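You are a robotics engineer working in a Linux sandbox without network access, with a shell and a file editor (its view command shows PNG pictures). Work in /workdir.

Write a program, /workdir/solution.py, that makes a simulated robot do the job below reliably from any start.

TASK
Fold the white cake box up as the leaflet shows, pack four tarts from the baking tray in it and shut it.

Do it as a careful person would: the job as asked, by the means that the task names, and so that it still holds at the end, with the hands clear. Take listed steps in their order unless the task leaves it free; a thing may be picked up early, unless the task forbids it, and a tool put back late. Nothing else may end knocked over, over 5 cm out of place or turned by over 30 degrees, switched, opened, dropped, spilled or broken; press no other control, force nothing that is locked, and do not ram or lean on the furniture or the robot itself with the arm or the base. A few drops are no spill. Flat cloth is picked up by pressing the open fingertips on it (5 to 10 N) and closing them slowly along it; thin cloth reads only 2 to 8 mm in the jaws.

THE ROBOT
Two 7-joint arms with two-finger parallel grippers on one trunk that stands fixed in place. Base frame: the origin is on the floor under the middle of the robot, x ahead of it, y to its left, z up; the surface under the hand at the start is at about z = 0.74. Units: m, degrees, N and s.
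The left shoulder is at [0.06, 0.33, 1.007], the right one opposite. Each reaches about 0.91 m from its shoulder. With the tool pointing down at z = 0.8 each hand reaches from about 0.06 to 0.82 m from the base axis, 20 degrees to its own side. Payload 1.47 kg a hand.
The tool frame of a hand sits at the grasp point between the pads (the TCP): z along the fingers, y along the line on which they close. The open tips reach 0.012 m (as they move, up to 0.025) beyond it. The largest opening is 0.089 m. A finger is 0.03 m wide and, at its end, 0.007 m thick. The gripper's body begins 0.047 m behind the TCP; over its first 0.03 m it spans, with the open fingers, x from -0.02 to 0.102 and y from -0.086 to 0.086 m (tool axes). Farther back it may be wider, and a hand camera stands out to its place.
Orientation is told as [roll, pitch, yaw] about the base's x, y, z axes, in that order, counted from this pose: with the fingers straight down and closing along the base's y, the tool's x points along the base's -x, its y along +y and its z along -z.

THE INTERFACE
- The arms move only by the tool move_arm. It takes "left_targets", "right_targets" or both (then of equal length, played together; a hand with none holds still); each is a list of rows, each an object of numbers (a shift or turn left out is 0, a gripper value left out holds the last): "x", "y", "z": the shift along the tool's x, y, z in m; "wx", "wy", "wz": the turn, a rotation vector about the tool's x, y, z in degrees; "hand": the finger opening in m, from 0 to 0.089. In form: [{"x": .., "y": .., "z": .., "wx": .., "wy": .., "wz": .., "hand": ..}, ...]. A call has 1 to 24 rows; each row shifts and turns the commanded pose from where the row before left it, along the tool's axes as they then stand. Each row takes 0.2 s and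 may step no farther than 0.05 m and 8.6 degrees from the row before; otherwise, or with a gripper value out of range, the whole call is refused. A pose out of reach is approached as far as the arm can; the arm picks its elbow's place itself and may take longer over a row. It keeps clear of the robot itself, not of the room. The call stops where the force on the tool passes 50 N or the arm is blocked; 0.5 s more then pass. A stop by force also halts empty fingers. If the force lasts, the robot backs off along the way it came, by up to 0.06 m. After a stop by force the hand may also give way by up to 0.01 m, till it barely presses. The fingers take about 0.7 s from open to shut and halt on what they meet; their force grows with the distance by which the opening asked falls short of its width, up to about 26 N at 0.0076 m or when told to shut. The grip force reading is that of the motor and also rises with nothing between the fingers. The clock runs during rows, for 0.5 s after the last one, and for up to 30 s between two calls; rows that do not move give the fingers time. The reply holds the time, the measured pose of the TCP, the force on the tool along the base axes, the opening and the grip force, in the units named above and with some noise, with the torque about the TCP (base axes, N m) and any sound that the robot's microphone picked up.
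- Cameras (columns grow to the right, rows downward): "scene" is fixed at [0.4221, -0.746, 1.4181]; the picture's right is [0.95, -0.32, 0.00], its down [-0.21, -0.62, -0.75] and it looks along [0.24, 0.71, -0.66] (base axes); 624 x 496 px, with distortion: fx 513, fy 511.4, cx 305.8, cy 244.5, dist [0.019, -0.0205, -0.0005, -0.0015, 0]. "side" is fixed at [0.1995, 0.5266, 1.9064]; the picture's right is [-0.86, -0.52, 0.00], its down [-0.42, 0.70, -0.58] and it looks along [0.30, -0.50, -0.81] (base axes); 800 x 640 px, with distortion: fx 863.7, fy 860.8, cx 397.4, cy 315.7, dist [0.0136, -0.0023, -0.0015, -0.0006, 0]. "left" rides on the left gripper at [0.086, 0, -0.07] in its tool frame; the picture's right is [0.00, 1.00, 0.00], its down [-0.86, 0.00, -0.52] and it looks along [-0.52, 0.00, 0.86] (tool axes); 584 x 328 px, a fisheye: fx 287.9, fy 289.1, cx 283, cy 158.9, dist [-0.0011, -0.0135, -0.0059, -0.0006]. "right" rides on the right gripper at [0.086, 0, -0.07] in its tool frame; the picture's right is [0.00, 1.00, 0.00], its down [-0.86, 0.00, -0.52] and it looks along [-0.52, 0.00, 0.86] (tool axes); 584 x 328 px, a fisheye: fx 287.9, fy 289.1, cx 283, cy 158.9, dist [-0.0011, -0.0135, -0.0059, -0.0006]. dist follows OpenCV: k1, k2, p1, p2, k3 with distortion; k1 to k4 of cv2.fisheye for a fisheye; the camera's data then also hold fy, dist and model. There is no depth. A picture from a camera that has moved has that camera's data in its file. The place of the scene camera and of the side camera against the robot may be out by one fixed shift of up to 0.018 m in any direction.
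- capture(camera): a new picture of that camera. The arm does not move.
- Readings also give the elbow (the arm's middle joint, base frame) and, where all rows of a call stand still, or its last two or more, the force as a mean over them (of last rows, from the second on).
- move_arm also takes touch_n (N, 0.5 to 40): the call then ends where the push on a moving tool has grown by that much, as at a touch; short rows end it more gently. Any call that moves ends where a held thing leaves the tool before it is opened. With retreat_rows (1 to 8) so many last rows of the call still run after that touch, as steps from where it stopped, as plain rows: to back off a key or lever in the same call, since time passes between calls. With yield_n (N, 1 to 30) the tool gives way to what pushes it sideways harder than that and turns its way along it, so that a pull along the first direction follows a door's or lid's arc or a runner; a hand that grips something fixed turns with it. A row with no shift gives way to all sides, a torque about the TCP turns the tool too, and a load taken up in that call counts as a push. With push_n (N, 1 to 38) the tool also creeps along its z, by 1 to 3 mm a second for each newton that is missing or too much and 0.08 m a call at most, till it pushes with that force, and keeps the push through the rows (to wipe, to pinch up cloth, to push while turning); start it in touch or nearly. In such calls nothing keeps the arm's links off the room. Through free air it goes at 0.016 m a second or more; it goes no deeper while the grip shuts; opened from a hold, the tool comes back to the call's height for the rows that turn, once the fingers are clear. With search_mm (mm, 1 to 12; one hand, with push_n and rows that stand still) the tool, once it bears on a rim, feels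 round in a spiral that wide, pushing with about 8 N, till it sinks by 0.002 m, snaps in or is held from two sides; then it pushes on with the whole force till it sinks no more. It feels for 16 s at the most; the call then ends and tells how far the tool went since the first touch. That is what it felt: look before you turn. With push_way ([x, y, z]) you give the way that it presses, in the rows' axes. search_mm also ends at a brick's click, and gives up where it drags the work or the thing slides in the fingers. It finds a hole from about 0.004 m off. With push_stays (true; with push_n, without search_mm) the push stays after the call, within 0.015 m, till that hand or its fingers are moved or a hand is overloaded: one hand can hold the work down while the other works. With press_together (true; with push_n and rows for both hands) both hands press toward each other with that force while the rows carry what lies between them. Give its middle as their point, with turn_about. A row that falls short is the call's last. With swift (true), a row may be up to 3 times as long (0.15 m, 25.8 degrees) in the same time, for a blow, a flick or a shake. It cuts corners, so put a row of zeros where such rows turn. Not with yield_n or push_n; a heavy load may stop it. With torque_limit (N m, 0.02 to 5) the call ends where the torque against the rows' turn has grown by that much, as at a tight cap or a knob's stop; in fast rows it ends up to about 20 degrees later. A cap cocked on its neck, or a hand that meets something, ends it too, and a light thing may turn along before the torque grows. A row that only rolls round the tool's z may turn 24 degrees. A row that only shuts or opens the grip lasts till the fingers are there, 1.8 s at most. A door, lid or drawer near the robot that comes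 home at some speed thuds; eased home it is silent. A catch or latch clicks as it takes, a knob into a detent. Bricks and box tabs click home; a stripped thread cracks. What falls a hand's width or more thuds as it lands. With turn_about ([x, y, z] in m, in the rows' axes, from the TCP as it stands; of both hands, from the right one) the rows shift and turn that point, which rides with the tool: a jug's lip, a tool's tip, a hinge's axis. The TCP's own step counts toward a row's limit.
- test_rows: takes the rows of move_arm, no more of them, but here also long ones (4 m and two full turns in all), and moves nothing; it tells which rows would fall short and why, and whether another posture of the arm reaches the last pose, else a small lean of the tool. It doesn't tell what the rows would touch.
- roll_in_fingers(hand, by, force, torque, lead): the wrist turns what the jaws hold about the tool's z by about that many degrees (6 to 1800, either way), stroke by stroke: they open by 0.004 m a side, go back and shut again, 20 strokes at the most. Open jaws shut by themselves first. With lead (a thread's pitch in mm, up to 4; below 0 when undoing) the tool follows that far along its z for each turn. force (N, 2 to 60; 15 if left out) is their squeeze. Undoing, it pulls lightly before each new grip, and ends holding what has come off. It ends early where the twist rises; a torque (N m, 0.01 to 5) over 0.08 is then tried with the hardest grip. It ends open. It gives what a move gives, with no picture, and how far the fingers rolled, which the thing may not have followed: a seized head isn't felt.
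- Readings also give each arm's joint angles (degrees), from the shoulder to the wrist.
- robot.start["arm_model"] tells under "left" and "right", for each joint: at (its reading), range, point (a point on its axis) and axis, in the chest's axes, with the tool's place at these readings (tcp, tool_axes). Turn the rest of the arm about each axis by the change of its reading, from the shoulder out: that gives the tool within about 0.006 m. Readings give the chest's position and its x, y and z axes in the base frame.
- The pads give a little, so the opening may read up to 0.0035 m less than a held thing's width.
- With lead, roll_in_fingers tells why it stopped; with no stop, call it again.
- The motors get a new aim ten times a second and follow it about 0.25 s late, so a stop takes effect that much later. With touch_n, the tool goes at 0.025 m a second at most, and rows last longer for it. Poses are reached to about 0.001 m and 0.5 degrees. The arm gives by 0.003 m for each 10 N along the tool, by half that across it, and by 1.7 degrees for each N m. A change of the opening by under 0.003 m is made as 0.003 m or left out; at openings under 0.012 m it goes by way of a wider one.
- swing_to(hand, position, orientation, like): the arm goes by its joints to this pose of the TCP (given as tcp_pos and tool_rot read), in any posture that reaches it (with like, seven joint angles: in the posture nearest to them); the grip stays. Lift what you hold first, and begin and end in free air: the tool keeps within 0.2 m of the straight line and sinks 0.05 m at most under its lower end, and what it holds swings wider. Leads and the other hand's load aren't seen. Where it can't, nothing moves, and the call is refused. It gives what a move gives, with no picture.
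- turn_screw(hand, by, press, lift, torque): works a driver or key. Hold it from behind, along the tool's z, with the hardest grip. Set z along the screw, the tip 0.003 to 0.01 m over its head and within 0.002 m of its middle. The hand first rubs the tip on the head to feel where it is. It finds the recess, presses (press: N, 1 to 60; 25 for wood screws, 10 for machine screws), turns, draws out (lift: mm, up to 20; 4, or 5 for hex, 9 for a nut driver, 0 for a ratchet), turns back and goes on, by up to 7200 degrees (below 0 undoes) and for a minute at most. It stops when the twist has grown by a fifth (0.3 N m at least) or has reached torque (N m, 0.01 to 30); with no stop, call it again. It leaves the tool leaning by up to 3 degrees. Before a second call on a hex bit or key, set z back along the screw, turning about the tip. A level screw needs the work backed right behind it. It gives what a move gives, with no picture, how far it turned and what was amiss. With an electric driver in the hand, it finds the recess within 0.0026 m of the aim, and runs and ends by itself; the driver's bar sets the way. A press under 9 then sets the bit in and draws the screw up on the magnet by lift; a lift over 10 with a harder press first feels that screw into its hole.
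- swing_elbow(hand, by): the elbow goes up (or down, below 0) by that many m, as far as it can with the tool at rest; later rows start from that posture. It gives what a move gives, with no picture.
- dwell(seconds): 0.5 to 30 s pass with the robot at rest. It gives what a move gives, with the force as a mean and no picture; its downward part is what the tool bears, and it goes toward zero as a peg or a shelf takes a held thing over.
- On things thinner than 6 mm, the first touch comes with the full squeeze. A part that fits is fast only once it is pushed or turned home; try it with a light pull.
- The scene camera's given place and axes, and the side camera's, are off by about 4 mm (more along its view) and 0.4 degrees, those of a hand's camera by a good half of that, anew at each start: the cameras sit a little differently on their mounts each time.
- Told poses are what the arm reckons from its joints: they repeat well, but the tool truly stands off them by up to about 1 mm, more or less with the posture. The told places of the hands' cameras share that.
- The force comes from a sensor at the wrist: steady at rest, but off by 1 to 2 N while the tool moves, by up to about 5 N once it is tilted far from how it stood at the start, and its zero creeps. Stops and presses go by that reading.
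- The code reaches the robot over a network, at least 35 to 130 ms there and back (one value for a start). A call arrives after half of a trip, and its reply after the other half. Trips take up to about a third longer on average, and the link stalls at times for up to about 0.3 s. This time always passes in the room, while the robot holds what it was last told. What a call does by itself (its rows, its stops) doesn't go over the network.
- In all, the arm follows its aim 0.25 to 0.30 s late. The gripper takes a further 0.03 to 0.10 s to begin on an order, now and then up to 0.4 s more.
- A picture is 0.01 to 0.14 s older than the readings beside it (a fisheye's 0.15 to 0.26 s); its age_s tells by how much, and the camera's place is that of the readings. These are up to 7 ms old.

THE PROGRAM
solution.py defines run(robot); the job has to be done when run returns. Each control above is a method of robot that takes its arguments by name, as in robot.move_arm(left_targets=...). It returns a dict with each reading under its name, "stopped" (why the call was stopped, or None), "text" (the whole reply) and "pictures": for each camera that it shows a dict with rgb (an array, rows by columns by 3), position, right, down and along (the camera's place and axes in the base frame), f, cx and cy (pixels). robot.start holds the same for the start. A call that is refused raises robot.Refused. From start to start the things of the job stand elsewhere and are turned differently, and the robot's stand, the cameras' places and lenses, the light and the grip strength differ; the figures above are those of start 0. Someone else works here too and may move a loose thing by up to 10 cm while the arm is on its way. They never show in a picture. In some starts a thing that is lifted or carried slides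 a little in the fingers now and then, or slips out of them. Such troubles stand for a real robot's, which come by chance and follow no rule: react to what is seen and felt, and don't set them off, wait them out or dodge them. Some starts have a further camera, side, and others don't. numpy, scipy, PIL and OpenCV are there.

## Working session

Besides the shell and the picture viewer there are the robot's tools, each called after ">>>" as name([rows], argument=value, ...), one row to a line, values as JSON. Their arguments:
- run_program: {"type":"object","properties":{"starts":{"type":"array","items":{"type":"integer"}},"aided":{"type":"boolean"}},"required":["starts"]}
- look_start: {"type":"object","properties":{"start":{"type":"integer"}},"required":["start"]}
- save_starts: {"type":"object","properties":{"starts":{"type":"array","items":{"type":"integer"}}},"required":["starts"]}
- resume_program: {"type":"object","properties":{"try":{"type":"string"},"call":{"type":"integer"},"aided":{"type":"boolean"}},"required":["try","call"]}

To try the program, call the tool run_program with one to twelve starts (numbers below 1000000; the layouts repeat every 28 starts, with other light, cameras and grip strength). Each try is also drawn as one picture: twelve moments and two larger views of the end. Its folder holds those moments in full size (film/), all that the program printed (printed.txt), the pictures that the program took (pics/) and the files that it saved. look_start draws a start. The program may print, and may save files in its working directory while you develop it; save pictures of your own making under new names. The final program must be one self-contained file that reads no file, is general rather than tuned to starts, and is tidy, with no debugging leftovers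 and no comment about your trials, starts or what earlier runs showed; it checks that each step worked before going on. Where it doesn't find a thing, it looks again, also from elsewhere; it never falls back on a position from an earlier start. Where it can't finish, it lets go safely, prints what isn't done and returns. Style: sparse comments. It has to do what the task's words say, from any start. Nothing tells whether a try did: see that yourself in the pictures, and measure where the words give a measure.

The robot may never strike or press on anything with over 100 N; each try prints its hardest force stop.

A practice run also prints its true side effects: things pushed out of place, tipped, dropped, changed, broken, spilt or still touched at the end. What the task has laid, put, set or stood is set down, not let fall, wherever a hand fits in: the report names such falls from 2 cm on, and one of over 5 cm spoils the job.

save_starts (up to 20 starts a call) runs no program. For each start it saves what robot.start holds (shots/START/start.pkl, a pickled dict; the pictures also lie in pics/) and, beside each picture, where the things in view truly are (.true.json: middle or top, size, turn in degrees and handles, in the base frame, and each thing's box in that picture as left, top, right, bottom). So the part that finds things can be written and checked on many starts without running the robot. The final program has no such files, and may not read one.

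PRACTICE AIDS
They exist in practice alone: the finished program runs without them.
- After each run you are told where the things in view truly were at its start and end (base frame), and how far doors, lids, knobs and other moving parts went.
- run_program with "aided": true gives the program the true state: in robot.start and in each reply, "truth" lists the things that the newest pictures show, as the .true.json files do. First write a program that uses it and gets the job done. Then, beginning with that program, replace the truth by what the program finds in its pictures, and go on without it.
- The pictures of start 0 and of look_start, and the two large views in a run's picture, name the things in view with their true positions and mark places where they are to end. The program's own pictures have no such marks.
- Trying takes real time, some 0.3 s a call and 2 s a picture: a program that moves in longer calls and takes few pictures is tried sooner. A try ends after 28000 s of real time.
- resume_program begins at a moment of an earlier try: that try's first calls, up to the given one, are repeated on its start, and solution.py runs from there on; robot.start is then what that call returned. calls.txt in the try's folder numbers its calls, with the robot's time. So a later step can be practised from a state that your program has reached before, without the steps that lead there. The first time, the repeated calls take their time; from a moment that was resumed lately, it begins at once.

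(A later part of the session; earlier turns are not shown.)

>>> run_program(starts=[3000,3001,3002,3003,3004,3005,3006,3008,3009,3010,3011,3012])

```text
start 3000: the program ran to its end; ended at 678 s after 418 calls; force stops 0; side effects: none; picture: runs/059_start3000/film.png
truly, at the start (base frame, m): white cake box middle [0.671, -0.179, 0.742], turned -173.0 degrees; tart middle [0.586, 0.157, 0.757], turned -100.0 degrees; white cake box inside top [0.671, -0.18, 0.743], turned -173.0 degrees; tart middle [0.654, 0.099, 0.757], turned 180.0 degrees; tart middle [0.713, 0.167, 0.757], turned 140.0 degrees; tart middle [0.644, 0.226, 0.757], turned -140.0 degrees; baking tray middle [0.649, 0.162, 0.744], turned 140.0 degrees; white cake box right side middle [0.569, -0.192, 0.742], turned to 0.0 degrees (shut 90.0, open 0.0); white cake box right front ear middle [0.555, -0.082, 0.742], turned to -0.0 degrees (shut 90.0, open 0.0); white cake box right back ear middle [0.583, -0.298, 0.742], turned to 0.0 degrees (shut 90.0, open 0.0); white cake box inner wall middle [0.652, -0.022, 0.742], turned to 0.0 degrees (shut 90.0, open 0.0); white cake box front wall middle [0.658, -0.071, 0.742], turned to -0.0 degrees (shut 90.0, open 0.0); white cake box wall top middle [0.655, -0.047, 0.742], turned to -0.0 degrees (shut 90.0, open 0.0); yellow napkin middle [0.636, 0.434, 0.756], its own corners [[0.519, 0.476, 0.745], [0.557, 0.389, 0.741], [0.695, 0.339, 0.743], [0.666, 0.492, 0.745]], 33% lying open; white cake box back wall middle [0.685, -0.286, 0.742], turned to -0.0 degrees (shut 90.0, open 0.0); white cake box right lid wing middle [0.605, -0.403, 0.742], turned to 0.0 degrees (shut 90.0, open 0.0)
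truly, at the end (base frame, m): white cake box middle [0.456, -0.106, 0.742], turned -180.0 degrees; tart middle [0.422, -0.142, 0.756], turned -100.0 degrees; white cake box inside top [0.456, -0.107, 0.743], turned -180.0 degrees; tart middle [0.489, -0.142, 0.756], turned 177.0 degrees; tart middle [0.422, -0.075, 0.756], turned -137.0 degrees; tart middle [0.488, -0.074, 0.756], turned 141.0 degrees; white cake box wall top middle [0.455, -0.022, 0.785], turned to 85.3 degrees (shut 90.0, open 0.0); white cake box lid middle [0.456, -0.113, 0.785], turned to 93.1 degrees (shut 90.0, open 0.0); white cake box lid flap middle [0.455, -0.03, 0.767], turned to 86.4 degrees (shut 90.0, open 0.0); white cake box back wall middle [0.456, -0.193, 0.764], turned to 87.1 degrees (shut 90.0, open 0.0); white cake box front wall middle [0.455, -0.019, 0.764], turned to 89.3 degrees (shut 90.0, open 0.0); white cake box inner wall middle [0.455, -0.026, 0.764], turned to 93.7 degrees (shut 90.0, open 0.0); white cake box right back ear middle [0.399, -0.189, 0.764], turned to 89.4 degrees (shut 90.0, open 0.0); white cake box left back ear middle [0.513, -0.189, 0.764], turned to 89.4 degrees (shut 90.0, open 0.0); white cake box right front ear middle [0.4, -0.022, 0.764], turned to 89.5 degrees (shut 90.0, open 0.0); white cake box left front ear middle [0.51, -0.022, 0.764], turned to 89.5 degrees (shut 90.0, open 0.0)
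truly, parts that move: white cake box right side turns from 90 (shut) to 0 (open) degrees: 0 at the start, 0 to 137.4 on the way, 88.9 at the end; white cake box right front ear turns from 90 (shut) to 0 (open) degrees: -0 at the start, -5.8 to 144.5 on the way, 89.5 at the end; white cake box right back ear turns from 90 (shut) to 0 (open) degrees: 0 at the start, -5.7 to 171.6 on the way, 89.4 at the end; white cake box inner wall turns from 90 (shut) to 0 (open) degrees: 0 at the start, 0 to 109.3 on the way, 93.7 at the end; white cake box front wall turns from 90 (shut) to 0 (open) degrees: -0 at the start, -0 to 90.6 on the way, 89.3 at the end; white cake box wall top turns from 90 (shut) to 0 (open) degrees: -0 at the start, -0 to 88.1 on the way, 85.3 at the end; white cake box back wall turns from 90 (shut) to 0 (open) degrees: -0 at the start, -2.1 to 90.6 on the way, 87.1 at the end; white cake box right lid wing turns from 90 (shut) to 0 (open) degrees: 0 at the start, 0 to 172 on the way, 92.3 at the end
The box is folded, holds four tarts and is shut.

start 3001: the program ran to its end; ended at 682 s after 426 calls; force stops 0; side effects: none; picture: runs/059_start3001/film.png
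truly, at the start (base frame, m): white cake box middle [0.655, -0.297, 0.748], turned -173.0 degrees; tart middle [0.76, 0.067, 0.763], turned 63.0 degrees; white cake box inside top [0.655, -0.299, 0.749], turned -173.0 degrees; tart middle [0.685, 0.019, 0.763], turned 23.0 degrees; tart middle [0.712, 0.143, 0.763], turned -17.0 degrees; tart middle [0.636, 0.094, 0.763], turned -57.0 degrees; white cake box right front ear middle [0.539, -0.201, 0.748], turned to -0.0 degrees (shut 90.0, open 0.0); white cake box right side middle [0.552, -0.31, 0.748], turned to 0.0 degrees (shut 90.0, open 0.0); white cake box front wall middle [0.641, -0.19, 0.748], turned to -0.0 degrees (shut 90.0, open 0.0); white cake box wall top middle [0.638, -0.165, 0.748], turned to -0.0 degrees (shut 90.0, open 0.0); white cake box inner wall middle [0.635, -0.141, 0.748], turned to 0.0 degrees (shut 90.0, open 0.0); white cake box right back ear middle [0.566, -0.417, 0.748], turned to 0.0 degrees (shut 90.0, open 0.0); baking tray middle [0.698, 0.081, 0.75], turned -57.0 degrees; white cake box back wall middle [0.668, -0.405, 0.748], turned to -0.0 degrees (shut 90.0, open 0.0); yellow napkin middle [0.715, 0.337, 0.762], its own corners [[0.603, 0.39, 0.75], [0.632, 0.301, 0.747], [0.764, 0.236, 0.749], [0.751, 0.392, 0.75]], 33% lying open; white cake box left front ear middle [0.743, -0.175, 0.748], turned to -0.0 degrees (shut 90.0, open 0.0)
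truly, at the end (base frame, m): white cake box middle [0.456, -0.105, 0.748], turned 180.0 degrees; tart middle [0.422, -0.139, 0.762], turned -58.0 degrees; white cake box inside top [0.456, -0.107, 0.749], turned 180.0 degrees; tart middle [0.489, -0.139, 0.762], turned 82.0 degrees; tart middle [0.423, -0.072, 0.762], turned -17.0 degrees; tart middle [0.488, -0.073, 0.762], turned 122.0 degrees; white cake box wall top middle [0.456, -0.021, 0.791], turned to 89.4 degrees (shut 90.0, open 0.0); white cake box lid middle [0.456, -0.112, 0.79], turned to 93.1 degrees (shut 90.0, open 0.0); white cake box lid flap middle [0.456, -0.03, 0.773], turned to 86.3 degrees (shut 90.0, open 0.0); white cake box back wall middle [0.456, -0.193, 0.769], turned to 87.1 degrees (shut 90.0, open 0.0); white cake box front wall middle [0.456, -0.018, 0.769], turned to 89.3 degrees (shut 90.0, open 0.0); white cake box inner wall middle [0.456, -0.025, 0.77], turned to 89.7 degrees (shut 90.0, open 0.0); white cake box right back ear middle [0.399, -0.188, 0.769], turned to 89.3 degrees (shut 90.0, open 0.0); white cake box left back ear middle [0.514, -0.188, 0.769], turned to 89.3 degrees (shut 90.0, open 0.0); white cake box left front ear middle [0.511, -0.022, 0.769], turned to 89.5 degrees (shut 90.0, open 0.0); white cake box right front ear middle [0.401, -0.021, 0.769], turned to 89.5 degrees (shut 90.0, open 0.0)
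truly, parts that move: white cake box right front ear turns from 90 (shut) to 0 (open) degrees: -0 at the start, -5.1 to 145.2 on the way, 89.5 at the end; white cake box right side turns from 90 (shut) to 0 (open) degrees: 0 at the start, 0 to 137 on the way, 89.2 at the end; white cake box front wall turns from 90 (shut) to 0 (open) degrees: -0 at the start, -0 to 90.6 on the way, 89.3 at the end; white cake box wall top turns from 90 (shut) to 0 (open) degrees: -0 at the start, -0 to 98.7 on the way, 89.4 at the end; white cake box inner wall turns from 90 (shut) to 0 (open) degrees: 0 at the start, 0 to 108.2 on the way, 89.7 at the end; white cake box right back ear turns from 90 (shut) to 0 (open) degrees: 0 at the start, -5.1 to 169.6 on the way, 89.3 at the end; white cake box back wall turns from 90 (shut) to 0 (open) degrees: -0 at the start, -2 to 90.6 on the way, 87.1 at the end; white cake box left front ear turns from 90 (shut) to 0 (open) degrees: -0 at the start, -0.2 to 145.2 on the way, 89.5 at the end
The box is folded, holds four tarts and is shut.

start 3002: the program ran to its end; ended at 679 s after 424 calls; force stops 0; side effects: none; picture: runs/059_start3002/film.png
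truly, at the start (base frame, m): white cake box middle [0.596, -0.144, 0.739], turned 143.0 degrees; tart middle [0.66, 0.187, 0.754], turned 174.0 degrees; white cake box inside top [0.595, -0.145, 0.741], turned 143.0 degrees; tart middle [0.57, 0.18, 0.754], turned -146.0 degrees; tart middle [0.577, 0.091, 0.754], turned 134.0 degrees; tart middle [0.667, 0.097, 0.754], turned 94.0 degrees; white cake box right back ear middle [0.449, -0.167, 0.739], turned to 0.0 degrees (shut 90.0, open 0.0); white cake box right lid wing middle [0.393, -0.258, 0.739], turned to 0.0 degrees (shut 90.0, open 0.0); white cake box back wall middle [0.531, -0.23, 0.739], turned to -0.0 degrees (shut 90.0, open 0.0); white cake box right side middle [0.514, -0.082, 0.739], turned to 0.0 degrees (shut 90.0, open 0.0); white cake box lid middle [0.469, -0.312, 0.739], turned to 0.0 degrees (shut 90.0, open 0.0); white cake box left back ear middle [0.613, -0.292, 0.739], turned to 0.0 degrees (shut 90.0, open 0.0); white cake box lid flap middle [0.409, -0.391, 0.739], turned to 0.0 degrees (shut 90.0, open 0.0); white cake box left lid wing middle [0.542, -0.371, 0.739], turned to 0.0 degrees (shut 90.0, open 0.0); white cake box right front ear middle [0.581, 0.006, 0.739], turned to -0.0 degrees (shut 90.0, open 0.0); white cake box left side middle [0.679, -0.206, 0.739], turned to 0.0 degrees (shut 90.0, open 0.0)
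truly, at the end (base frame, m): white cake box middle [0.457, -0.103, 0.739], turned -180.0 degrees; tart middle [0.423, -0.138, 0.753], turned 134.0 degrees; white cake box inside top [0.457, -0.105, 0.741], turned -180.0 degrees; tart middle [0.491, -0.139, 0.753], turned -146.0 degrees; tart middle [0.425, -0.072, 0.753], turned 95.0 degrees; tart middle [0.489, -0.072, 0.753], turned 173.0 degrees; white cake box wall top middle [0.457, -0.02, 0.782], turned to 88.2 degrees (shut 90.0, open 0.0); white cake box lid middle [0.457, -0.111, 0.782], turned to 92.9 degrees (shut 90.0, open 0.0); white cake box lid flap middle [0.457, -0.028, 0.765], turned to 86.5 degrees (shut 90.0, open 0.0); white cake box back wall middle [0.457, -0.191, 0.761], turned to 87.0 degrees (shut 90.0, open 0.0); white cake box front wall middle [0.457, -0.017, 0.761], turned to 89.3 degrees (shut 90.0, open 0.0); white cake box inner wall middle [0.457, -0.024, 0.761], turned to 90.9 degrees (shut 90.0, open 0.0); white cake box right back ear middle [0.399, -0.187, 0.761], turned to 89.3 degrees (shut 90.0, open 0.0); white cake box left back ear middle [0.514, -0.187, 0.761], turned to 89.3 degrees (shut 90.0, open 0.0); white cake box left front ear middle [0.512, -0.02, 0.761], turned to 89.5 degrees (shut 90.0, open 0.0); white cake box right front ear middle [0.402, -0.02, 0.761], turned to 89.5 degrees (shut 90.0, open 0.0)
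truly, parts that move: white cake box right back ear turns from 90 (shut) to 0 (open) degrees: 0 at the start, -4.1 to 171.4 on the way, 89.3 at the end; white cake box right lid wing turns from 90 (shut) to 0 (open) degrees: 0 at the start, 0 to 172 on the way, 92 at the end; white cake box back wall turns from 90 (shut) to 0 (open) degrees: -0 at the start, -2.1 to 90.6 on the way, 87 at the end; white cake box right side turns from 90 (shut) to 0 (open) degrees: 0 at the start, 0 to 136.4 on the way, 89 at the end; white cake box lid turns from 90 (shut) to 0 (open) degrees: 0 at the start, -1.3 to 92.9 on the way, 92.9 at the end; white cake box left back ear turns from 90 (shut) to 0 (open) degrees: 0 at the start, -0.8 to 170.1 on the way, 89.3 at the end; white cake box lid flap turns from 90 (shut) to 0 (open) degrees: 0 at the start, -20.9 to 114 on the way, 86.5 at the end; white cake box left lid wing turns from 90 (shut) to 0 (open) degrees: 0 at the start, 0 to 172 on the way, 91.2 at the end
The box is folded, holds four tarts and is shut.

start 3003: the program ran to its end; ended at 652 s after 412 calls; force stops 0; side effects: none; picture: runs/059_start3003/film.png
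truly, at the start (base frame, m): white cake box middle [0.649, -0.133, 0.745], turned -179.0 degrees; tart middle [0.674, 0.23, 0.76], turned -68.0 degrees; white cake box inside top [0.649, -0.134, 0.746], turned -179.0 degrees; tart middle [0.646, 0.144, 0.76], turned 12.0 degrees; tart middle [0.56, 0.173, 0.76], turned -28.0 degrees; tart middle [0.589, 0.258, 0.76], turned -108.0 degrees; baking tray middle [0.617, 0.201, 0.747], turned -108.0 degrees; yellow napkin middle [0.62, 0.479, 0.759], its own corners [[0.504, 0.525, 0.748], [0.54, 0.437, 0.744], [0.676, 0.382, 0.746], [0.652, 0.537, 0.748]], 33% lying open; white cake box right side middle [0.546, -0.134, 0.745], turned to 0.0 degrees (shut 90.0, open 0.0); white cake box right front ear middle [0.544, -0.024, 0.745], turned to -0.0 degrees (shut 90.0, open 0.0); white cake box inner wall middle [0.647, 0.025, 0.745], turned to 0.0 degrees (shut 90.0, open 0.0); white cake box right back ear middle [0.547, -0.241, 0.745], turned to 0.0 degrees (shut 90.0, open 0.0); white cake box wall top middle [0.647, 0.001, 0.745], turned to -0.0 degrees (shut 90.0, open 0.0); white cake box front wall middle [0.647, -0.024, 0.745], turned to -0.0 degrees (shut 90.0, open 0.0); white cake box right lid wing middle [0.558, -0.348, 0.745], turned to 0.0 degrees (shut 90.0, open 0.0)
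truly, at the end (base frame, m): white cake box middle [0.457, -0.103, 0.745], turned 180.0 degrees; tart middle [0.422, -0.14, 0.759], turned -30.0 degrees; white cake box inside top [0.457, -0.105, 0.746], turned 180.0 degrees; tart middle [0.489, -0.139, 0.759], turned 12.0 degrees; tart middle [0.424, -0.071, 0.759], turned -109.0 degrees; tart middle [0.491, -0.072, 0.759], turned -68.0 degrees; white cake box wall top middle [0.457, -0.019, 0.788], turned to 88.1 degrees (shut 90.0, open 0.0); white cake box lid middle [0.457, -0.11, 0.788], turned to 93.0 degrees (shut 90.0, open 0.0); white cake box lid flap middle [0.457, -0.028, 0.771], turned to 86.4 degrees (shut 90.0, open 0.0); white cake box back wall middle [0.456, -0.191, 0.767], turned to 87.0 degrees (shut 90.0, open 0.0); white cake box front wall middle [0.457, -0.016, 0.767], turned to 89.3 degrees (shut 90.0, open 0.0); white cake box inner wall middle [0.457, -0.023, 0.767], turned to 90.9 degrees (shut 90.0, open 0.0); white cake box right back ear middle [0.399, -0.186, 0.767], turned to 89.3 degrees (shut 90.0, open 0.0); white cake box left back ear middle [0.514, -0.187, 0.767], turned to 89.3 degrees (shut 90.0, open 0.0); white cake box left front ear middle [0.512, -0.02, 0.767], turned to 89.5 degrees (shut 90.0, open 0.0); white cake box right front ear middle [0.402, -0.019, 0.767], turned to 89.5 degrees (shut 90.0, open 0.0)
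truly, parts that move: white cake box right side turns from 90 (shut) to 0 (open) degrees: 0 at the start, 0 to 138.1 on the way, 89 at the end; white cake box right front ear turns from 90 (shut) to 0 (open) degrees: -0 at the start, -7.3 to 146.3 on the way, 89.5 at the end; white cake box inner wall turns from 90 (shut) to 0 (open) degrees: 0 at the start, 0 to 108.6 on the way, 90.9 at the end; white cake box right back ear turns from 90 (shut) to 0 (open) degrees: 0 at the start, -7.3 to 170.2 on the way, 89.3 at the end; white cake box wall top turns from 90 (shut) to 0 (open) degrees: -0 at the start, -0.1 to 98.3 on the way, 88.1 at the end; white cake box front wall turns from 90 (shut) to 0 (open) degrees: -0 at the start, -0 to 90.6 on the way, 89.3 at the end; white cake box right lid wing turns from 90 (shut) to 0 (open) degrees: 0 at the start, 0 to 172 on the way, 92.2 at the end; white cake box back wall turns from 90 (shut) to 0 (open) degrees: -0 at the start, -2.3 to 90.6 on the way, 87 at the end
The box is folded, holds four tarts and is shut.

start 3004: the program ran to its end; ended at 643 s after 412 calls; force stops 0; side effects: none; picture: runs/059_start3004/film.png
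truly, at the start (base frame, m): white cake box middle [0.599, -0.191, 0.738], turned 173.0 degrees; tart middle [0.658, 0.114, 0.753], turned -130.0 degrees; white cake box inside top [0.599, -0.193, 0.74], turned 173.0 degrees; tart middle [0.569, 0.099, 0.753], turned -50.0 degrees; tart middle [0.643, 0.203, 0.753], turned -170.0 degrees; tart middle [0.554, 0.188, 0.753], turned -90.0 degrees; white cake box right front ear middle [0.511, -0.069, 0.738], turned to -0.0 degrees (shut 90.0, open 0.0); white cake box right side middle [0.497, -0.178, 0.738], turned to 0.0 degrees (shut 90.0, open 0.0); white cake box front wall middle [0.613, -0.084, 0.738], turned to -0.0 degrees (shut 90.0, open 0.0); white cake box right back ear middle [0.483, -0.285, 0.738], turned to 0.0 degrees (shut 90.0, open 0.0); white cake box wall top middle [0.616, -0.059, 0.738], turned to -0.0 degrees (shut 90.0, open 0.0); white cake box inner wall middle [0.619, -0.035, 0.738], turned to 0.0 degrees (shut 90.0, open 0.0); white cake box back wall middle [0.585, -0.299, 0.738], turned to -0.0 degrees (shut 90.0, open 0.0); baking tray middle [0.606, 0.151, 0.741], turned -170.0 degrees; white cake box left front ear middle [0.715, -0.095, 0.738], turned to -0.0 degrees (shut 90.0, open 0.0); white cake box left side middle [0.701, -0.205, 0.738], turned to 0.0 degrees (shut 90.0, open 0.0)
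truly, at the end (base frame, m): white cake box middle [0.457, -0.103, 0.738], turned 180.0 degrees; tart middle [0.424, -0.139, 0.752], turned -50.0 degrees; white cake box inside top [0.457, -0.105, 0.74], turned 180.0 degrees; tart middle [0.491, -0.14, 0.752], turned -90.0 degrees; tart middle [0.423, -0.072, 0.752], turned -132.0 degrees; tart middle [0.49, -0.072, 0.752], turned -170.0 degrees; white cake box wall top middle [0.457, -0.02, 0.781], turned to 85.7 degrees (shut 90.0, open 0.0); white cake box lid middle [0.457, -0.11, 0.781], turned to 93.0 degrees (shut 90.0, open 0.0); white cake box lid flap middle [0.457, -0.028, 0.764], turned to 86.4 degrees (shut 90.0, open 0.0); white cake box back wall middle [0.457, -0.191, 0.76], turned to 87.1 degrees (shut 90.0, open 0.0); white cake box front wall middle [0.457, -0.016, 0.76], turned to 89.3 degrees (shut 90.0, open 0.0); white cake box inner wall middle [0.457, -0.023, 0.76], turned to 93.3 degrees (shut 90.0, open 0.0); white cake box right back ear middle [0.399, -0.187, 0.76], turned to 89.3 degrees (shut 90.0, open 0.0); white cake box left back ear middle [0.514, -0.187, 0.76], turned to 89.3 degrees (shut 90.0, open 0.0); white cake box right front ear middle [0.402, -0.02, 0.76], turned to 89.5 degrees (shut 90.0, open 0.0); white cake box left front ear middle [0.512, -0.02, 0.76], turned to 89.5 degrees (shut 90.0, open 0.0)
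truly, parts that move: white cake box right front ear turns from 90 (shut) to 0 (open) degrees: -0 at the start, -5.6 to 145.4 on the way, 89.5 at the end; white cake box right side turns from 90 (shut) to 0 (open) degrees: 0 at the start, 0 to 137.2 on the way, 89 at the end; white cake box front wall turns from 90 (shut) to 0 (open) degrees: -0 at the start, -0 to 90.6 on the way, 89.3 at the end; white cake box right back ear turns from 90 (shut) to 0 (open) degrees: 0 at the start, -5.6 to 172 on the way, 89.3 at the end; white cake box wall top turns from 90 (shut) to 0 (open) degrees: -0 at the start, -0 to 88.3 on the way, 85.7 at the end; white cake box inner wall turns from 90 (shut) to 0 (open) degrees: 0 at the start, 0 to 109.1 on the way, 93.3 at the end; white cake box back wall turns from 90 (shut) to 0 (open) degrees: -0 at the start, -2 to 90.6 on the way, 87.1 at the end; white cake box left front ear turns from 90 (shut) to 0 (open) degrees: -0 at the start, -0.7 to 145.7 on the way, 89.5 at the end
The box is folded, holds four tarts and is shut.

start 3005: the program ran to its end; ended at 682 s after 416 calls; force stops 0; side effects: none; picture: runs/059_start3005/film.png
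truly, at the start (base frame, m): white cake box middle [0.714, -0.209, 0.748], turned 159.0 degrees; tart middle [0.668, 0.115, 0.764], turned -179.0 degrees; white cake box inside top [0.714, -0.211, 0.75], turned 159.0 degrees; tart middle [0.599, 0.172, 0.764], turned -99.0 degrees; tart middle [0.656, 0.242, 0.764], turned -139.0 degrees; tart middle [0.725, 0.185, 0.764], turned 141.0 degrees; white cake box right side middle [0.618, -0.173, 0.748], turned to 0.0 degrees (shut 90.0, open 0.0); white cake box right back ear middle [0.58, -0.274, 0.748], turned to 0.0 degrees (shut 90.0, open 0.0); white cake box right front ear middle [0.657, -0.07, 0.748], turned to -0.0 degrees (shut 90.0, open 0.0); white cake box right lid wing middle [0.551, -0.377, 0.748], turned to 0.0 degrees (shut 90.0, open 0.0); white cake box back wall middle [0.676, -0.311, 0.748], turned to -0.0 degrees (shut 90.0, open 0.0); white cake box front wall middle [0.753, -0.108, 0.748], turned to -0.0 degrees (shut 90.0, open 0.0); white cake box lid middle [0.64, -0.407, 0.748], turned to 0.0 degrees (shut 90.0, open 0.0); white cake box wall top middle [0.761, -0.085, 0.748], turned to -0.0 degrees (shut 90.0, open 0.0); white cake box inner wall middle [0.77, -0.062, 0.748], turned to 0.0 degrees (shut 90.0, open 0.0)
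truly, at the end (base frame, m): white cake box middle [0.457, -0.104, 0.748], turned 180.0 degrees; tart middle [0.426, -0.14, 0.763], turned -100.0 degrees; white cake box inside top [0.457, -0.106, 0.75], turned 180.0 degrees; tart middle [0.491, -0.141, 0.763], turned 180.0 degrees; tart middle [0.426, -0.074, 0.763], turned -138.0 degrees; tart middle [0.492, -0.073, 0.763], turned 141.0 degrees; white cake box wall top middle [0.458, -0.021, 0.791], turned to 90.1 degrees (shut 90.0, open 0.0); white cake box lid middle [0.457, -0.111, 0.791], turned to 93.2 degrees (shut 90.0, open 0.0); white cake box lid flap middle [0.458, -0.029, 0.773], turned to 86.3 degrees (shut 90.0, open 0.0); white cake box back wall middle [0.457, -0.192, 0.77], turned to 87.1 degrees (shut 90.0, open 0.0); white cake box front wall middle [0.458, -0.018, 0.77], turned to 89.3 degrees (shut 90.0, open 0.0); white cake box inner wall middle [0.458, -0.025, 0.77], turned to 89.0 degrees (shut 90.0, open 0.0); white cake box left back ear middle [0.514, -0.188, 0.77], turned to 89.3 degrees (shut 90.0, open 0.0); white cake box right back ear middle [0.4, -0.188, 0.77], turned to 89.3 degrees (shut 90.0, open 0.0); white cake box left front ear middle [0.512, -0.021, 0.77], turned to 89.5 degrees (shut 90.0, open 0.0); white cake box right front ear middle [0.403, -0.021, 0.77], turned to 89.5 degrees (shut 90.0, open 0.0)
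truly, parts that move: white cake box right side turns from 90 (shut) to 0 (open) degrees: 0 at the start, 0 to 137.1 on the way, 89.3 at the end; white cake box right back ear turns from 90 (shut) to 0 (open) degrees: 0 at the start, -5.3 to 170.2 on the way, 89.3 at the end; white cake box right front ear turns from 90 (shut) to 0 (open) degrees: -0 at the start, -5.3 to 145.2 on the way, 89.5 at the end; white cake box right lid wing turns from 90 (shut) to 0 (open) degrees: 0 at the start, 0 to 172 on the way, 91.9 at the end; white cake box back wall turns from 90 (shut) to 0 (open) degrees: -0 at the start, -1.9 to 90.6 on the way, 87.1 at the end; white cake box front wall turns from 90 (shut) to 0 (open) degrees: -0 at the start, -0 to 90.6 on the way, 89.3 at the end; white cake box lid turns from 90 (shut) to 0 (open) degrees: 0 at the start, -0.9 to 93.2 on the way, 93.2 at the end; white cake box wall top turns from 90 (shut) to 0 (open) degrees: -0 at the start, -0.1 to 98.5 on the way, 90.1 at the end
The box is folded, holds four tarts and is shut.

start 3006: the program ran to its end; ended at 697 s after 425 calls; force stops 0; side effects: none; picture: runs/059_start3006/film.png
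truly, at the start (base frame, m): white cake box middle [0.627, -0.241, 0.741], turned 170.0 degrees; tart middle [0.5, 0.174, 0.756], turned 58.0 degrees; white cake box inside top [0.626, -0.243, 0.742], turned 170.0 degrees; tart middle [0.586, 0.202, 0.756], turned 138.0 degrees; tart middle [0.614, 0.116, 0.756], turned 98.0 degrees; tart middle [0.528, 0.088, 0.756], turned 18.0 degrees; white cake box right side middle [0.525, -0.223, 0.741], turned to 0.0 degrees (shut 90.0, open 0.0); white cake box right back ear middle [0.506, -0.329, 0.741], turned to 0.0 degrees (shut 90.0, open 0.0); white cake box right front ear middle [0.544, -0.115, 0.741], turned to -0.0 degrees (shut 90.0, open 0.0); baking tray middle [0.557, 0.145, 0.743], turned 18.0 degrees; white cake box back wall middle [0.608, -0.348, 0.741], turned to -0.0 degrees (shut 90.0, open 0.0); white cake box right lid wing middle [0.497, -0.436, 0.741], turned to 0.0 degrees (shut 90.0, open 0.0); white cake box front wall middle [0.645, -0.135, 0.741], turned to -0.0 degrees (shut 90.0, open 0.0); white cake box wall top middle [0.65, -0.11, 0.741], turned to -0.0 degrees (shut 90.0, open 0.0); white cake box inner wall middle [0.654, -0.086, 0.741], turned to 0.0 degrees (shut 90.0, open 0.0); white cake box lid middle [0.59, -0.449, 0.741], turned to 0.0 degrees (shut 90.0, open 0.0)
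truly, at the end (base frame, m): white cake box middle [0.457, -0.105, 0.741], turned 180.0 degrees; tart middle [0.425, -0.139, 0.755], turned 19.0 degrees; white cake box inside top [0.457, -0.106, 0.742], turned 180.0 degrees; tart middle [0.491, -0.14, 0.755], turned 96.0 degrees; tart middle [0.426, -0.073, 0.755], turned 97.0 degrees; tart middle [0.491, -0.073, 0.755], turned 139.0 degrees; white cake box wall top middle [0.457, -0.021, 0.784], turned to 88.3 degrees (shut 90.0, open 0.0); white cake box lid middle [0.457, -0.112, 0.784], turned to 93.0 degrees (shut 90.0, open 0.0); white cake box lid flap middle [0.457, -0.029, 0.767], turned to 86.4 degrees (shut 90.0, open 0.0); white cake box front wall middle [0.457, -0.018, 0.763], turned to 89.3 degrees (shut 90.0, open 0.0); white cake box back wall middle [0.457, -0.192, 0.763], turned to 87.1 degrees (shut 90.0, open 0.0); white cake box inner wall middle [0.457, -0.025, 0.763], turned to 90.8 degrees (shut 90.0, open 0.0); white cake box left front ear middle [0.512, -0.021, 0.763], turned to 89.5 degrees (shut 90.0, open 0.0); white cake box right front ear middle [0.403, -0.021, 0.763], turned to 89.5 degrees (shut 90.0, open 0.0); white cake box right back ear middle [0.4, -0.188, 0.763], turned to 89.3 degrees (shut 90.0, open 0.0); white cake box left back ear middle [0.515, -0.188, 0.763], turned to 89.3 degrees (shut 90.0, open 0.0)
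truly, parts that move: white cake box right side turns from 90 (shut) to 0 (open) degrees: 0 at the start, 0 to 137.5 on the way, 89 at the end; white cake box right back ear turns from 90 (shut) to 0 (open) degrees: 0 at the start, -6.1 to 171 on the way, 89.3 at the end; white cake box right front ear turns from 90 (shut) to 0 (open) degrees: -0 at the start, -6.1 to 144 on the way, 89.5 at the end; white cake box back wall turns from 90 (shut) to 0 (open) degrees: -0 at the start, -2 to 90.6 on the way, 87.1 at the end; white cake box right lid wing turns from 90 (shut) to 0 (open) degrees: 0 at the start, 0 to 172 on the way, 92 at the end; white cake box front wall turns from 90 (shut) to 0 (open) degrees: -0 at the start, -0 to 90.6 on the way, 89.3 at the end; white cake box wall top turns from 90 (shut) to 0 (open) degrees: -0 at the start, -0 to 98.1 on the way, 88.3 at the end; white cake box inner wall turns from 90 (shut) to 0 (open) degrees: 0 at the start, 0 to 108.6 on the way, 90.8 at the end
The box is folded, holds four tarts and is shut.

start 3008: the program ran to its end; ended at 737 s after 446 calls; force stops 0; side effects: none; picture: runs/059_start3008/film.png
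truly, at the start (base frame, m): white cake box middle [0.661, -0.148, 0.732], turned 175.0 degrees; tart middle [0.721, 0.157, 0.747], turned 75.0 degrees; white cake box inside top [0.661, -0.149, 0.733], turned 175.0 degrees; tart middle [0.639, 0.254, 0.747], turned 35.0 degrees; tart middle [0.728, 0.247, 0.747], turned 115.0 degrees; tart middle [0.631, 0.165, 0.747], turned -5.0 degrees; white cake box right side middle [0.558, -0.139, 0.732], turned to 0.0 degrees (shut 90.0, open 0.0); white cake box right back ear middle [0.549, -0.246, 0.732], turned to 0.0 degrees (shut 90.0, open 0.0); white cake box right front ear middle [0.568, -0.029, 0.732], turned to -0.0 degrees (shut 90.0, open 0.0); white cake box back wall middle [0.652, -0.256, 0.732], turned to -0.0 degrees (shut 90.0, open 0.0); white cake box right lid wing middle [0.55, -0.353, 0.732], turned to 0.0 degrees (shut 90.0, open 0.0); white cake box front wall middle [0.67, -0.04, 0.732], turned to -0.0 degrees (shut 90.0, open 0.0); baking tray middle [0.68, 0.206, 0.734], turned -5.0 degrees; white cake box wall top middle [0.672, -0.015, 0.732], turned to -0.0 degrees (shut 90.0, open 0.0); white cake box inner wall middle [0.674, 0.009, 0.732], turned to 0.0 degrees (shut 90.0, open 0.0); white cake box lid middle [0.643, -0.358, 0.732], turned to 0.0 degrees (shut 90.0, open 0.0)
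truly, at the end (base frame, m): white cake box middle [0.457, -0.101, 0.732], turned 180.0 degrees; tart middle [0.423, -0.137, 0.746], turned -5.0 degrees; white cake box inside top [0.457, -0.103, 0.733], turned 180.0 degrees; tart middle [0.487, -0.136, 0.746], turned 34.0 degrees; tart middle [0.423, -0.069, 0.746], turned 72.0 degrees; tart middle [0.489, -0.07, 0.746], turned 119.0 degrees; white cake box wall top middle [0.457, -0.018, 0.775], turned to 88.3 degrees (shut 90.0, open 0.0); white cake box lid middle [0.457, -0.109, 0.775], turned to 93.0 degrees (shut 90.0, open 0.0); white cake box lid flap middle [0.457, -0.026, 0.757], turned to 86.4 degrees (shut 90.0, open 0.0); white cake box back wall middle [0.457, -0.189, 0.753], turned to 87.1 degrees (shut 90.0, open 0.0); white cake box front wall middle [0.457, -0.015, 0.753], turned to 89.3 degrees (shut 90.0, open 0.0); white cake box inner wall middle [0.457, -0.022, 0.754], turned to 90.7 degrees (shut 90.0, open 0.0); white cake box right back ear middle [0.4, -0.185, 0.753], turned to 89.3 degrees (shut 90.0, open 0.0); white cake box left back ear middle [0.514, -0.185, 0.753], turned to 89.3 degrees (shut 90.0, open 0.0); white cake box right front ear middle [0.403, -0.018, 0.754], turned to 89.5 degrees (shut 90.0, open 0.0); white cake box left front ear middle [0.512, -0.018, 0.754], turned to 89.5 degrees (shut 90.0, open 0.0)
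truly, parts that move: white cake box right side turns from 90 (shut) to 0 (open) degrees: 0 at the start, 0 to 137 on the way, 89.1 at the end; white cake box right back ear turns from 90 (shut) to 0 (open) degrees: 0 at the start, -5.2 to 171 on the way, 89.3 at the end; white cake box right front ear turns from 90 (shut) to 0 (open) degrees: -0 at the start, -5.2 to 145.7 on the way, 89.5 at the end; white cake box back wall turns from 90 (shut) to 0 (open) degrees: -0 at the start, -2 to 90.6 on the way, 87.1 at the end; white cake box right lid wing turns from 90 (shut) to 0 (open) degrees: 0 at the start, -0.1 to 172 on the way, 91.5 at the end; white cake box front wall turns from 90 (shut) to 0 (open) degrees: -0 at the start, -0 to 90.8 on the way, 89.3 at the end; white cake box wall top turns from 90 (shut) to 0 (open) degrees: -0 at the start, -0 to 98.1 on the way, 88.3 at the end; white cake box inner wall turns from 90 (shut) to 0 (open) degrees: 0 at the start, 0 to 108.8 on the way, 90.7 at the end
The box is folded, holds four tarts and is shut.

start 3009: the program ran to its end; ended at 677 s after 414 calls; force stops 0; side effects: none; picture: runs/059_start3009/film.png
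truly, at the start (base frame, m): white cake box middle [0.634, -0.183, 0.744], turned -164.0 degrees; tart middle [0.56, 0.194, 0.759], turned 49.0 degrees; white cake box inside top [0.634, -0.185, 0.745], turned -164.0 degrees; tart middle [0.649, 0.208, 0.759], turned 129.0 degrees; tart middle [0.663, 0.119, 0.759], turned 89.0 degrees; tart middle [0.574, 0.105, 0.759], turned 9.0 degrees; white cake box right front ear middle [0.504, -0.106, 0.744], turned to -0.0 degrees (shut 90.0, open 0.0); white cake box right side middle [0.535, -0.212, 0.744], turned to 0.0 degrees (shut 90.0, open 0.0); white cake box right back ear middle [0.565, -0.315, 0.744], turned to 0.0 degrees (shut 90.0, open 0.0); white cake box front wall middle [0.604, -0.079, 0.744], turned to -0.0 degrees (shut 90.0, open 0.0); white cake box wall top middle [0.597, -0.055, 0.744], turned to -0.0 degrees (shut 90.0, open 0.0); white cake box inner wall middle [0.59, -0.032, 0.744], turned to 0.0 degrees (shut 90.0, open 0.0); baking tray middle [0.611, 0.157, 0.746], turned 9.0 degrees; white cake box back wall middle [0.664, -0.287, 0.744], turned to -0.0 degrees (shut 90.0, open 0.0); white cake box right lid wing middle [0.603, -0.415, 0.744], turned to 0.0 degrees (shut 90.0, open 0.0); white cake box left front ear middle [0.702, -0.049, 0.744], turned to -0.0 degrees (shut 90.0, open 0.0)
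truly, at the end (base frame, m): white cake box middle [0.456, -0.102, 0.744], turned 180.0 degrees; tart middle [0.422, -0.138, 0.758], turned 9.0 degrees; white cake box inside top [0.456, -0.104, 0.745], turned 180.0 degrees; tart middle [0.489, -0.138, 0.758], turned 47.0 degrees; tart middle [0.423, -0.071, 0.758], turned 89.0 degrees; tart middle [0.489, -0.071, 0.758], turned 125.0 degrees; white cake box wall top middle [0.457, -0.019, 0.787], turned to 90.3 degrees (shut 90.0, open 0.0); white cake box lid middle [0.456, -0.11, 0.787], turned to 93.0 degrees (shut 90.0, open 0.0); white cake box lid flap middle [0.457, -0.027, 0.77], turned to 86.4 degrees (shut 90.0, open 0.0); white cake box back wall middle [0.456, -0.19, 0.766], turned to 87.1 degrees (shut 90.0, open 0.0); white cake box front wall middle [0.457, -0.016, 0.766], turned to 89.3 degrees (shut 90.0, open 0.0); white cake box inner wall middle [0.457, -0.023, 0.766], turned to 88.7 degrees (shut 90.0, open 0.0); white cake box right front ear middle [0.402, -0.019, 0.766], turned to 89.5 degrees (shut 90.0, open 0.0); white cake box right back ear middle [0.399, -0.186, 0.766], turned to 89.3 degrees (shut 90.0, open 0.0); white cake box left back ear middle [0.513, -0.186, 0.766], turned to 89.3 degrees (shut 90.0, open 0.0); white cake box left front ear middle [0.511, -0.019, 0.766], turned to 89.5 degrees (shut 90.0, open 0.0)
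truly, parts that move: white cake box right front ear turns from 90 (shut) to 0 (open) degrees: -0 at the start, -6.6 to 146 on the way, 89.5 at the end; white cake box right side turns from 90 (shut) to 0 (open) degrees: 0 at the start, 0 to 137.7 on the way, 89.4 at the end; white cake box right back ear turns from 90 (shut) to 0 (open) degrees: 0 at the start, -6.6 to 170.9 on the way, 89.3 at the end; white cake box front wall turns from 90 (shut) to 0 (open) degrees: -0 at the start, -0 to 90.6 on the way, 89.3 at the end; white cake box wall top turns from 90 (shut) to 0 (open) degrees: -0 at the start, -0 to 98.8 on the way, 90.3 at the end; white cake box inner wall turns from 90 (shut) to 0 (open) degrees: 0 at the start, 0 to 108.1 on the way, 88.7 at the end; white cake box back wall turns from 90 (shut) to 0 (open) degrees: -0 at the start, -2.1 to 90.6 on the way, 87.1 at the end; white cake box right lid wing turns from 90 (shut) to 0 (open) degrees: 0 at the start, -0.1 to 172 on the way, 91.6 at the end
The box is folded, holds four tarts and is shut.

start 3010: the program ran to its end; ended at 651 s after 416 calls; force stops 0; side effects: none; picture: runs/059_start3010/film.png
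truly, at the start (base frame, m): white cake box middle [0.575, -0.234, 0.731], turned 161.0 degrees; tart middle [0.739, 0.122, 0.747], turned 52.0 degrees; white cake box inside top [0.575, -0.236, 0.733], turned 161.0 degrees; tart middle [0.655, 0.088, 0.747], turned 12.0 degrees; tart middle [0.705, 0.205, 0.747], turned -28.0 degrees; tart middle [0.621, 0.171, 0.747], turned -68.0 degrees; white cake box back wall middle [0.54, -0.337, 0.731], turned to -0.0 degrees (shut 90.0, open 0.0); white cake box left back ear middle [0.638, -0.369, 0.731], turned to 0.0 degrees (shut 90.0, open 0.0); white cake box right back ear middle [0.443, -0.303, 0.731], turned to 0.0 degrees (shut 90.0, open 0.0); white cake box lid middle [0.507, -0.434, 0.731], turned to 0.0 degrees (shut 90.0, open 0.0); white cake box left side middle [0.673, -0.268, 0.731], turned to 0.0 degrees (shut 90.0, open 0.0); white cake box right side middle [0.478, -0.201, 0.731], turned to 0.0 degrees (shut 90.0, open 0.0); white cake box left lid wing middle [0.594, -0.467, 0.731], turned to 0.0 degrees (shut 90.0, open 0.0); white cake box right lid wing middle [0.418, -0.406, 0.731], turned to 0.0 degrees (shut 90.0, open 0.0); white cake box front wall middle [0.611, -0.132, 0.731], turned to -0.0 degrees (shut 90.0, open 0.0); white cake box wall top middle [0.619, -0.108, 0.731], turned to -0.0 degrees (shut 90.0, open 0.0)
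truly, at the end (base frame, m): white cake box middle [0.457, -0.104, 0.731], turned 180.0 degrees; tart middle [0.424, -0.139, 0.746], turned -61.0 degrees; white cake box inside top [0.457, -0.105, 0.733], turned 180.0 degrees; tart middle [0.49, -0.138, 0.746], turned 12.0 degrees; tart middle [0.425, -0.071, 0.746], turned -31.0 degrees; tart middle [0.49, -0.072, 0.746], turned 113.0 degrees; white cake box wall top middle [0.457, -0.02, 0.775], turned to 84.4 degrees (shut 90.0, open 0.0); white cake box lid middle [0.457, -0.111, 0.774], turned to 93.0 degrees (shut 90.0, open 0.0); white cake box lid flap middle [0.457, -0.028, 0.757], turned to 86.4 degrees (shut 90.0, open 0.0); white cake box back wall middle [0.457, -0.191, 0.753], turned to 87.0 degrees (shut 90.0, open 0.0); white cake box inner wall middle [0.457, -0.024, 0.754], turned to 94.6 degrees (shut 90.0, open 0.0); white cake box front wall middle [0.457, -0.017, 0.753], turned to 89.3 degrees (shut 90.0, open 0.0); white cake box left back ear middle [0.514, -0.187, 0.753], turned to 89.3 degrees (shut 90.0, open 0.0); white cake box left front ear middle [0.512, -0.02, 0.753], turned to 89.5 degrees (shut 90.0, open 0.0); white cake box right back ear middle [0.399, -0.187, 0.753], turned to 89.3 degrees (shut 90.0, open 0.0); white cake box right front ear middle [0.403, -0.02, 0.753], turned to 89.5 degrees (shut 90.0, open 0.0)
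truly, parts that move: white cake box back wall turns from 90 (shut) to 0 (open) degrees: -0 at the start, -2 to 90.6 on the way, 87 at the end; white cake box left back ear turns from 90 (shut) to 0 (open) degrees: 0 at the start, -0.5 to 168.1 on the way, 89.3 at the end; white cake box right back ear turns from 90 (shut) to 0 (open) degrees: 0 at the start, -4.7 to 169.3 on the way, 89.3 at the end; white cake box lid turns from 90 (shut) to 0 (open) degrees: 0 at the start, -1 to 93 on the way, 93 at the end; white cake box left side turns from 90 (shut) to 0 (open) degrees: 0 at the start, 0 to 134.4 on the way, 88.9 at the end; white cake box right side turns from 90 (shut) to 0 (open) degrees: 0 at the start, 0 to 136.8 on the way, 88.9 at the end; white cake box left lid wing turns from 90 (shut) to 0 (open) degrees: 0 at the start, 0 to 172 on the way, 90.9 at the end; white cake box right lid wing turns from 90 (shut) to 0 (open) degrees: 0 at the start, 0 to 172 on the way, 91.2 at the end
The box is folded, holds four tarts and is shut.

start 3011: the program ran to its end; ended at 689 s after 447 calls; force stops 0; side effects: none; picture: runs/059_start3011/film.png
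truly, at the start (base frame, m): white cake box middle [0.653, -0.244, 0.739], turned -170.0 degrees; tart middle [0.699, 0.235, 0.754], turned -138.0 degrees; white cake box inside top [0.653, -0.246, 0.74], turned -170.0 degrees; tart middle [0.76, 0.168, 0.754], turned -98.0 degrees; tart middle [0.633, 0.174, 0.754], turned -58.0 degrees; tart middle [0.693, 0.107, 0.754], turned -18.0 degrees; white cake box right front ear middle [0.531, -0.154, 0.739], turned to -0.0 degrees (shut 90.0, open 0.0); white cake box right side middle [0.551, -0.263, 0.739], turned to 0.0 degrees (shut 90.0, open 0.0); white cake box front wall middle [0.633, -0.137, 0.739], turned to -0.0 degrees (shut 90.0, open 0.0); white cake box wall top middle [0.628, -0.113, 0.739], turned to -0.0 degrees (shut 90.0, open 0.0); white cake box inner wall middle [0.624, -0.089, 0.739], turned to 0.0 degrees (shut 90.0, open 0.0); white cake box right back ear middle [0.571, -0.368, 0.739], turned to 0.0 degrees (shut 90.0, open 0.0); baking tray middle [0.696, 0.171, 0.741], turned -138.0 degrees; white cake box back wall middle [0.672, -0.35, 0.739], turned to -0.0 degrees (shut 90.0, open 0.0); white cake box left front ear middle [0.734, -0.117, 0.739], turned to -0.0 degrees (shut 90.0, open 0.0); white cake box left side middle [0.754, -0.225, 0.739], turned to 0.0 degrees (shut 90.0, open 0.0)
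truly, at the end (base frame, m): white cake box middle [0.455, -0.104, 0.739], turned 179.0 degrees; tart middle [0.422, -0.137, 0.753], turned -59.0 degrees; white cake box inside top [0.455, -0.105, 0.74], turned 179.0 degrees; tart middle [0.485, -0.138, 0.753], turned -18.0 degrees; tart middle [0.422, -0.072, 0.753], turned -137.0 degrees; tart middle [0.488, -0.071, 0.753], turned -36.0 degrees; white cake box wall top middle [0.456, -0.02, 0.782], turned to 89.2 degrees (shut 90.0, open 0.0); white cake box lid middle [0.455, -0.111, 0.781], turned to 93.2 degrees (shut 90.0, open 0.0); white cake box lid flap middle [0.456, -0.028, 0.764], turned to 86.3 degrees (shut 90.0, open 0.0); white cake box back wall middle [0.454, -0.191, 0.76], turned to 87.1 degrees (shut 90.0, open 0.0); white cake box front wall middle [0.456, -0.017, 0.76], turned to 89.3 degrees (shut 90.0, open 0.0); white cake box inner wall middle [0.456, -0.024, 0.761], turned to 89.9 degrees (shut 90.0, open 0.0); white cake box left back ear middle [0.512, -0.188, 0.76], turned to 89.3 degrees (shut 90.0, open 0.0); white cake box right back ear middle [0.397, -0.187, 0.76], turned to 89.3 degrees (shut 90.0, open 0.0); white cake box right front ear middle [0.401, -0.02, 0.76], turned to 89.5 degrees (shut 90.0, open 0.0); white cake box left front ear middle [0.51, -0.021, 0.76], turned to 89.5 degrees (shut 90.0, open 0.0)
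truly, parts that move: white cake box right front ear turns from 90 (shut) to 0 (open) degrees: -0 at the start, -5.2 to 147.2 on the way, 89.5 at the end; white cake box right side turns from 90 (shut) to 0 (open) degrees: 0 at the start, 0 to 137 on the way, 89.2 at the end; white cake box front wall turns from 90 (shut) to 0 (open) degrees: -0 at the start, -0 to 90.6 on the way, 89.3 at the end; white cake box wall top turns from 90 (shut) to 0 (open) degrees: -0 at the start, -0 to 98.3 on the way, 89.2 at the end; white cake box inner wall turns from 90 (shut) to 0 (open) degrees: 0 at the start, 0 to 109 on the way, 89.9 at the end; white cake box right back ear turns from 90 (shut) to 0 (open) degrees: 0 at the start, -5.2 to 170.7 on the way, 89.3 at the end; white cake box back wall turns from 90 (shut) to 0 (open) degrees: -0 at the start, -2.1 to 90.6 on the way, 87.1 at the end; white cake box left front ear turns from 90 (shut) to 0 (open) degrees: -0 at the start, -1.1 to 144.3 on the way, 89.5 at the end
The box is folded, holds four tarts and is shut.

start 3012: the program ran to its end; ended at 700 s after 418 calls; force stops 0; side effects: none; picture: runs/059_start3012/film.png
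truly, at the start (base frame, m): white cake box middle [0.618, -0.151, 0.736], turned 163.0 degrees; tart middle [0.659, 0.171, 0.751], turned 128.0 degrees; white cake box inside top [0.618, -0.153, 0.738], turned 163.0 degrees; tart middle [0.751, 0.258, 0.751], turned 168.0 degrees; tart middle [0.749, 0.168, 0.751], turned 88.0 degrees; tart middle [0.661, 0.261, 0.751], turned -152.0 degrees; white cake box right side middle [0.52, -0.121, 0.736], turned to 0.0 degrees (shut 90.0, open 0.0); white cake box right back ear middle [0.488, -0.224, 0.736], turned to 0.0 degrees (shut 90.0, open 0.0); white cake box right front ear middle [0.552, -0.015, 0.736], turned to -0.0 degrees (shut 90.0, open 0.0); white cake box back wall middle [0.586, -0.254, 0.736], turned to -0.0 degrees (shut 90.0, open 0.0); white cake box right lid wing middle [0.466, -0.328, 0.736], turned to 0.0 degrees (shut 90.0, open 0.0); baking tray middle [0.705, 0.215, 0.739], turned 88.0 degrees; white cake box front wall middle [0.65, -0.047, 0.736], turned to -0.0 degrees (shut 90.0, open 0.0); white cake box wall top middle [0.657, -0.024, 0.736], turned to -0.0 degrees (shut 90.0, open 0.0); white cake box lid middle [0.556, -0.353, 0.736], turned to 0.0 degrees (shut 90.0, open 0.0); yellow napkin middle [0.657, 0.485, 0.75], its own corners [[0.543, 0.533, 0.739], [0.577, 0.445, 0.735], [0.712, 0.387, 0.738], [0.69, 0.542, 0.739]], 33% lying open
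truly, at the end (base frame, m): white cake box middle [0.457, -0.104, 0.736], turned -180.0 degrees; tart middle [0.425, -0.141, 0.75], turned 128.0 degrees; white cake box inside top [0.457, -0.106, 0.738], turned -180.0 degrees; tart middle [0.489, -0.14, 0.75], turned -152.0 degrees; tart middle [0.424, -0.073, 0.75], turned 148.0 degrees; tart middle [0.489, -0.072, 0.75], turned 169.0 degrees; white cake box wall top middle [0.456, -0.021, 0.78], turned to 84.6 degrees (shut 90.0, open 0.0); white cake box lid middle [0.457, -0.111, 0.779], turned to 93.1 degrees (shut 90.0, open 0.0); white cake box lid flap middle [0.456, -0.029, 0.762], turned to 86.4 degrees (shut 90.0, open 0.0); white cake box back wall middle [0.457, -0.192, 0.758], turned to 87.1 degrees (shut 90.0, open 0.0); white cake box inner wall middle [0.456, -0.024, 0.759], turned to 94.4 degrees (shut 90.0, open 0.0); white cake box front wall middle [0.456, -0.017, 0.758], turned to 89.3 degrees (shut 90.0, open 0.0); white cake box right back ear middle [0.4, -0.188, 0.758], turned to 89.4 degrees (shut 90.0, open 0.0); white cake box left back ear middle [0.514, -0.187, 0.758], turned to 89.4 degrees (shut 90.0, open 0.0); white cake box right front ear middle [0.402, -0.021, 0.758], turned to 89.5 degrees (shut 90.0, open 0.0); white cake box left front ear middle [0.511, -0.021, 0.758], turned to 89.5 degrees (shut 90.0, open 0.0)
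truly, parts that move: white cake box right side turns from 90 (shut) to 0 (open) degrees: 0 at the start, 0 to 137 on the way, 88.9 at the end; white cake box right back ear turns from 90 (shut) to 0 (open) degrees: 0 at the start, -5.1 to 171.9 on the way, 89.4 at the end; white cake box right front ear turns from 90 (shut) to 0 (open) degrees: -0 at the start, -5.2 to 144.6 on the way, 89.5 at the end; white cake box back wall turns from 90 (shut) to 0 (open) degrees: -0 at the start, -1.8 to 90.6 on the way, 87.1 at the end; white cake box right lid wing turns from 90 (shut) to 0 (open) degrees: 0 at the start, 0 to 172 on the way, 92.8 at the end; white cake box front wall turns from 90 (shut) to 0 (open) degrees: -0 at the start, -0 to 90.6 on the way, 89.3 at the end; white cake box wall top turns from 90 (shut) to 0 (open) degrees: -0 at the start, -0.1 to 86.5 on the way, 84.6 at the end; white cake box lid turns from 90 (shut) to 0 (open) degrees: 0 at the start, -1.8 to 93.1 on the way, 93.1 at the end
The box is folded, holds four tarts and is shut.
```

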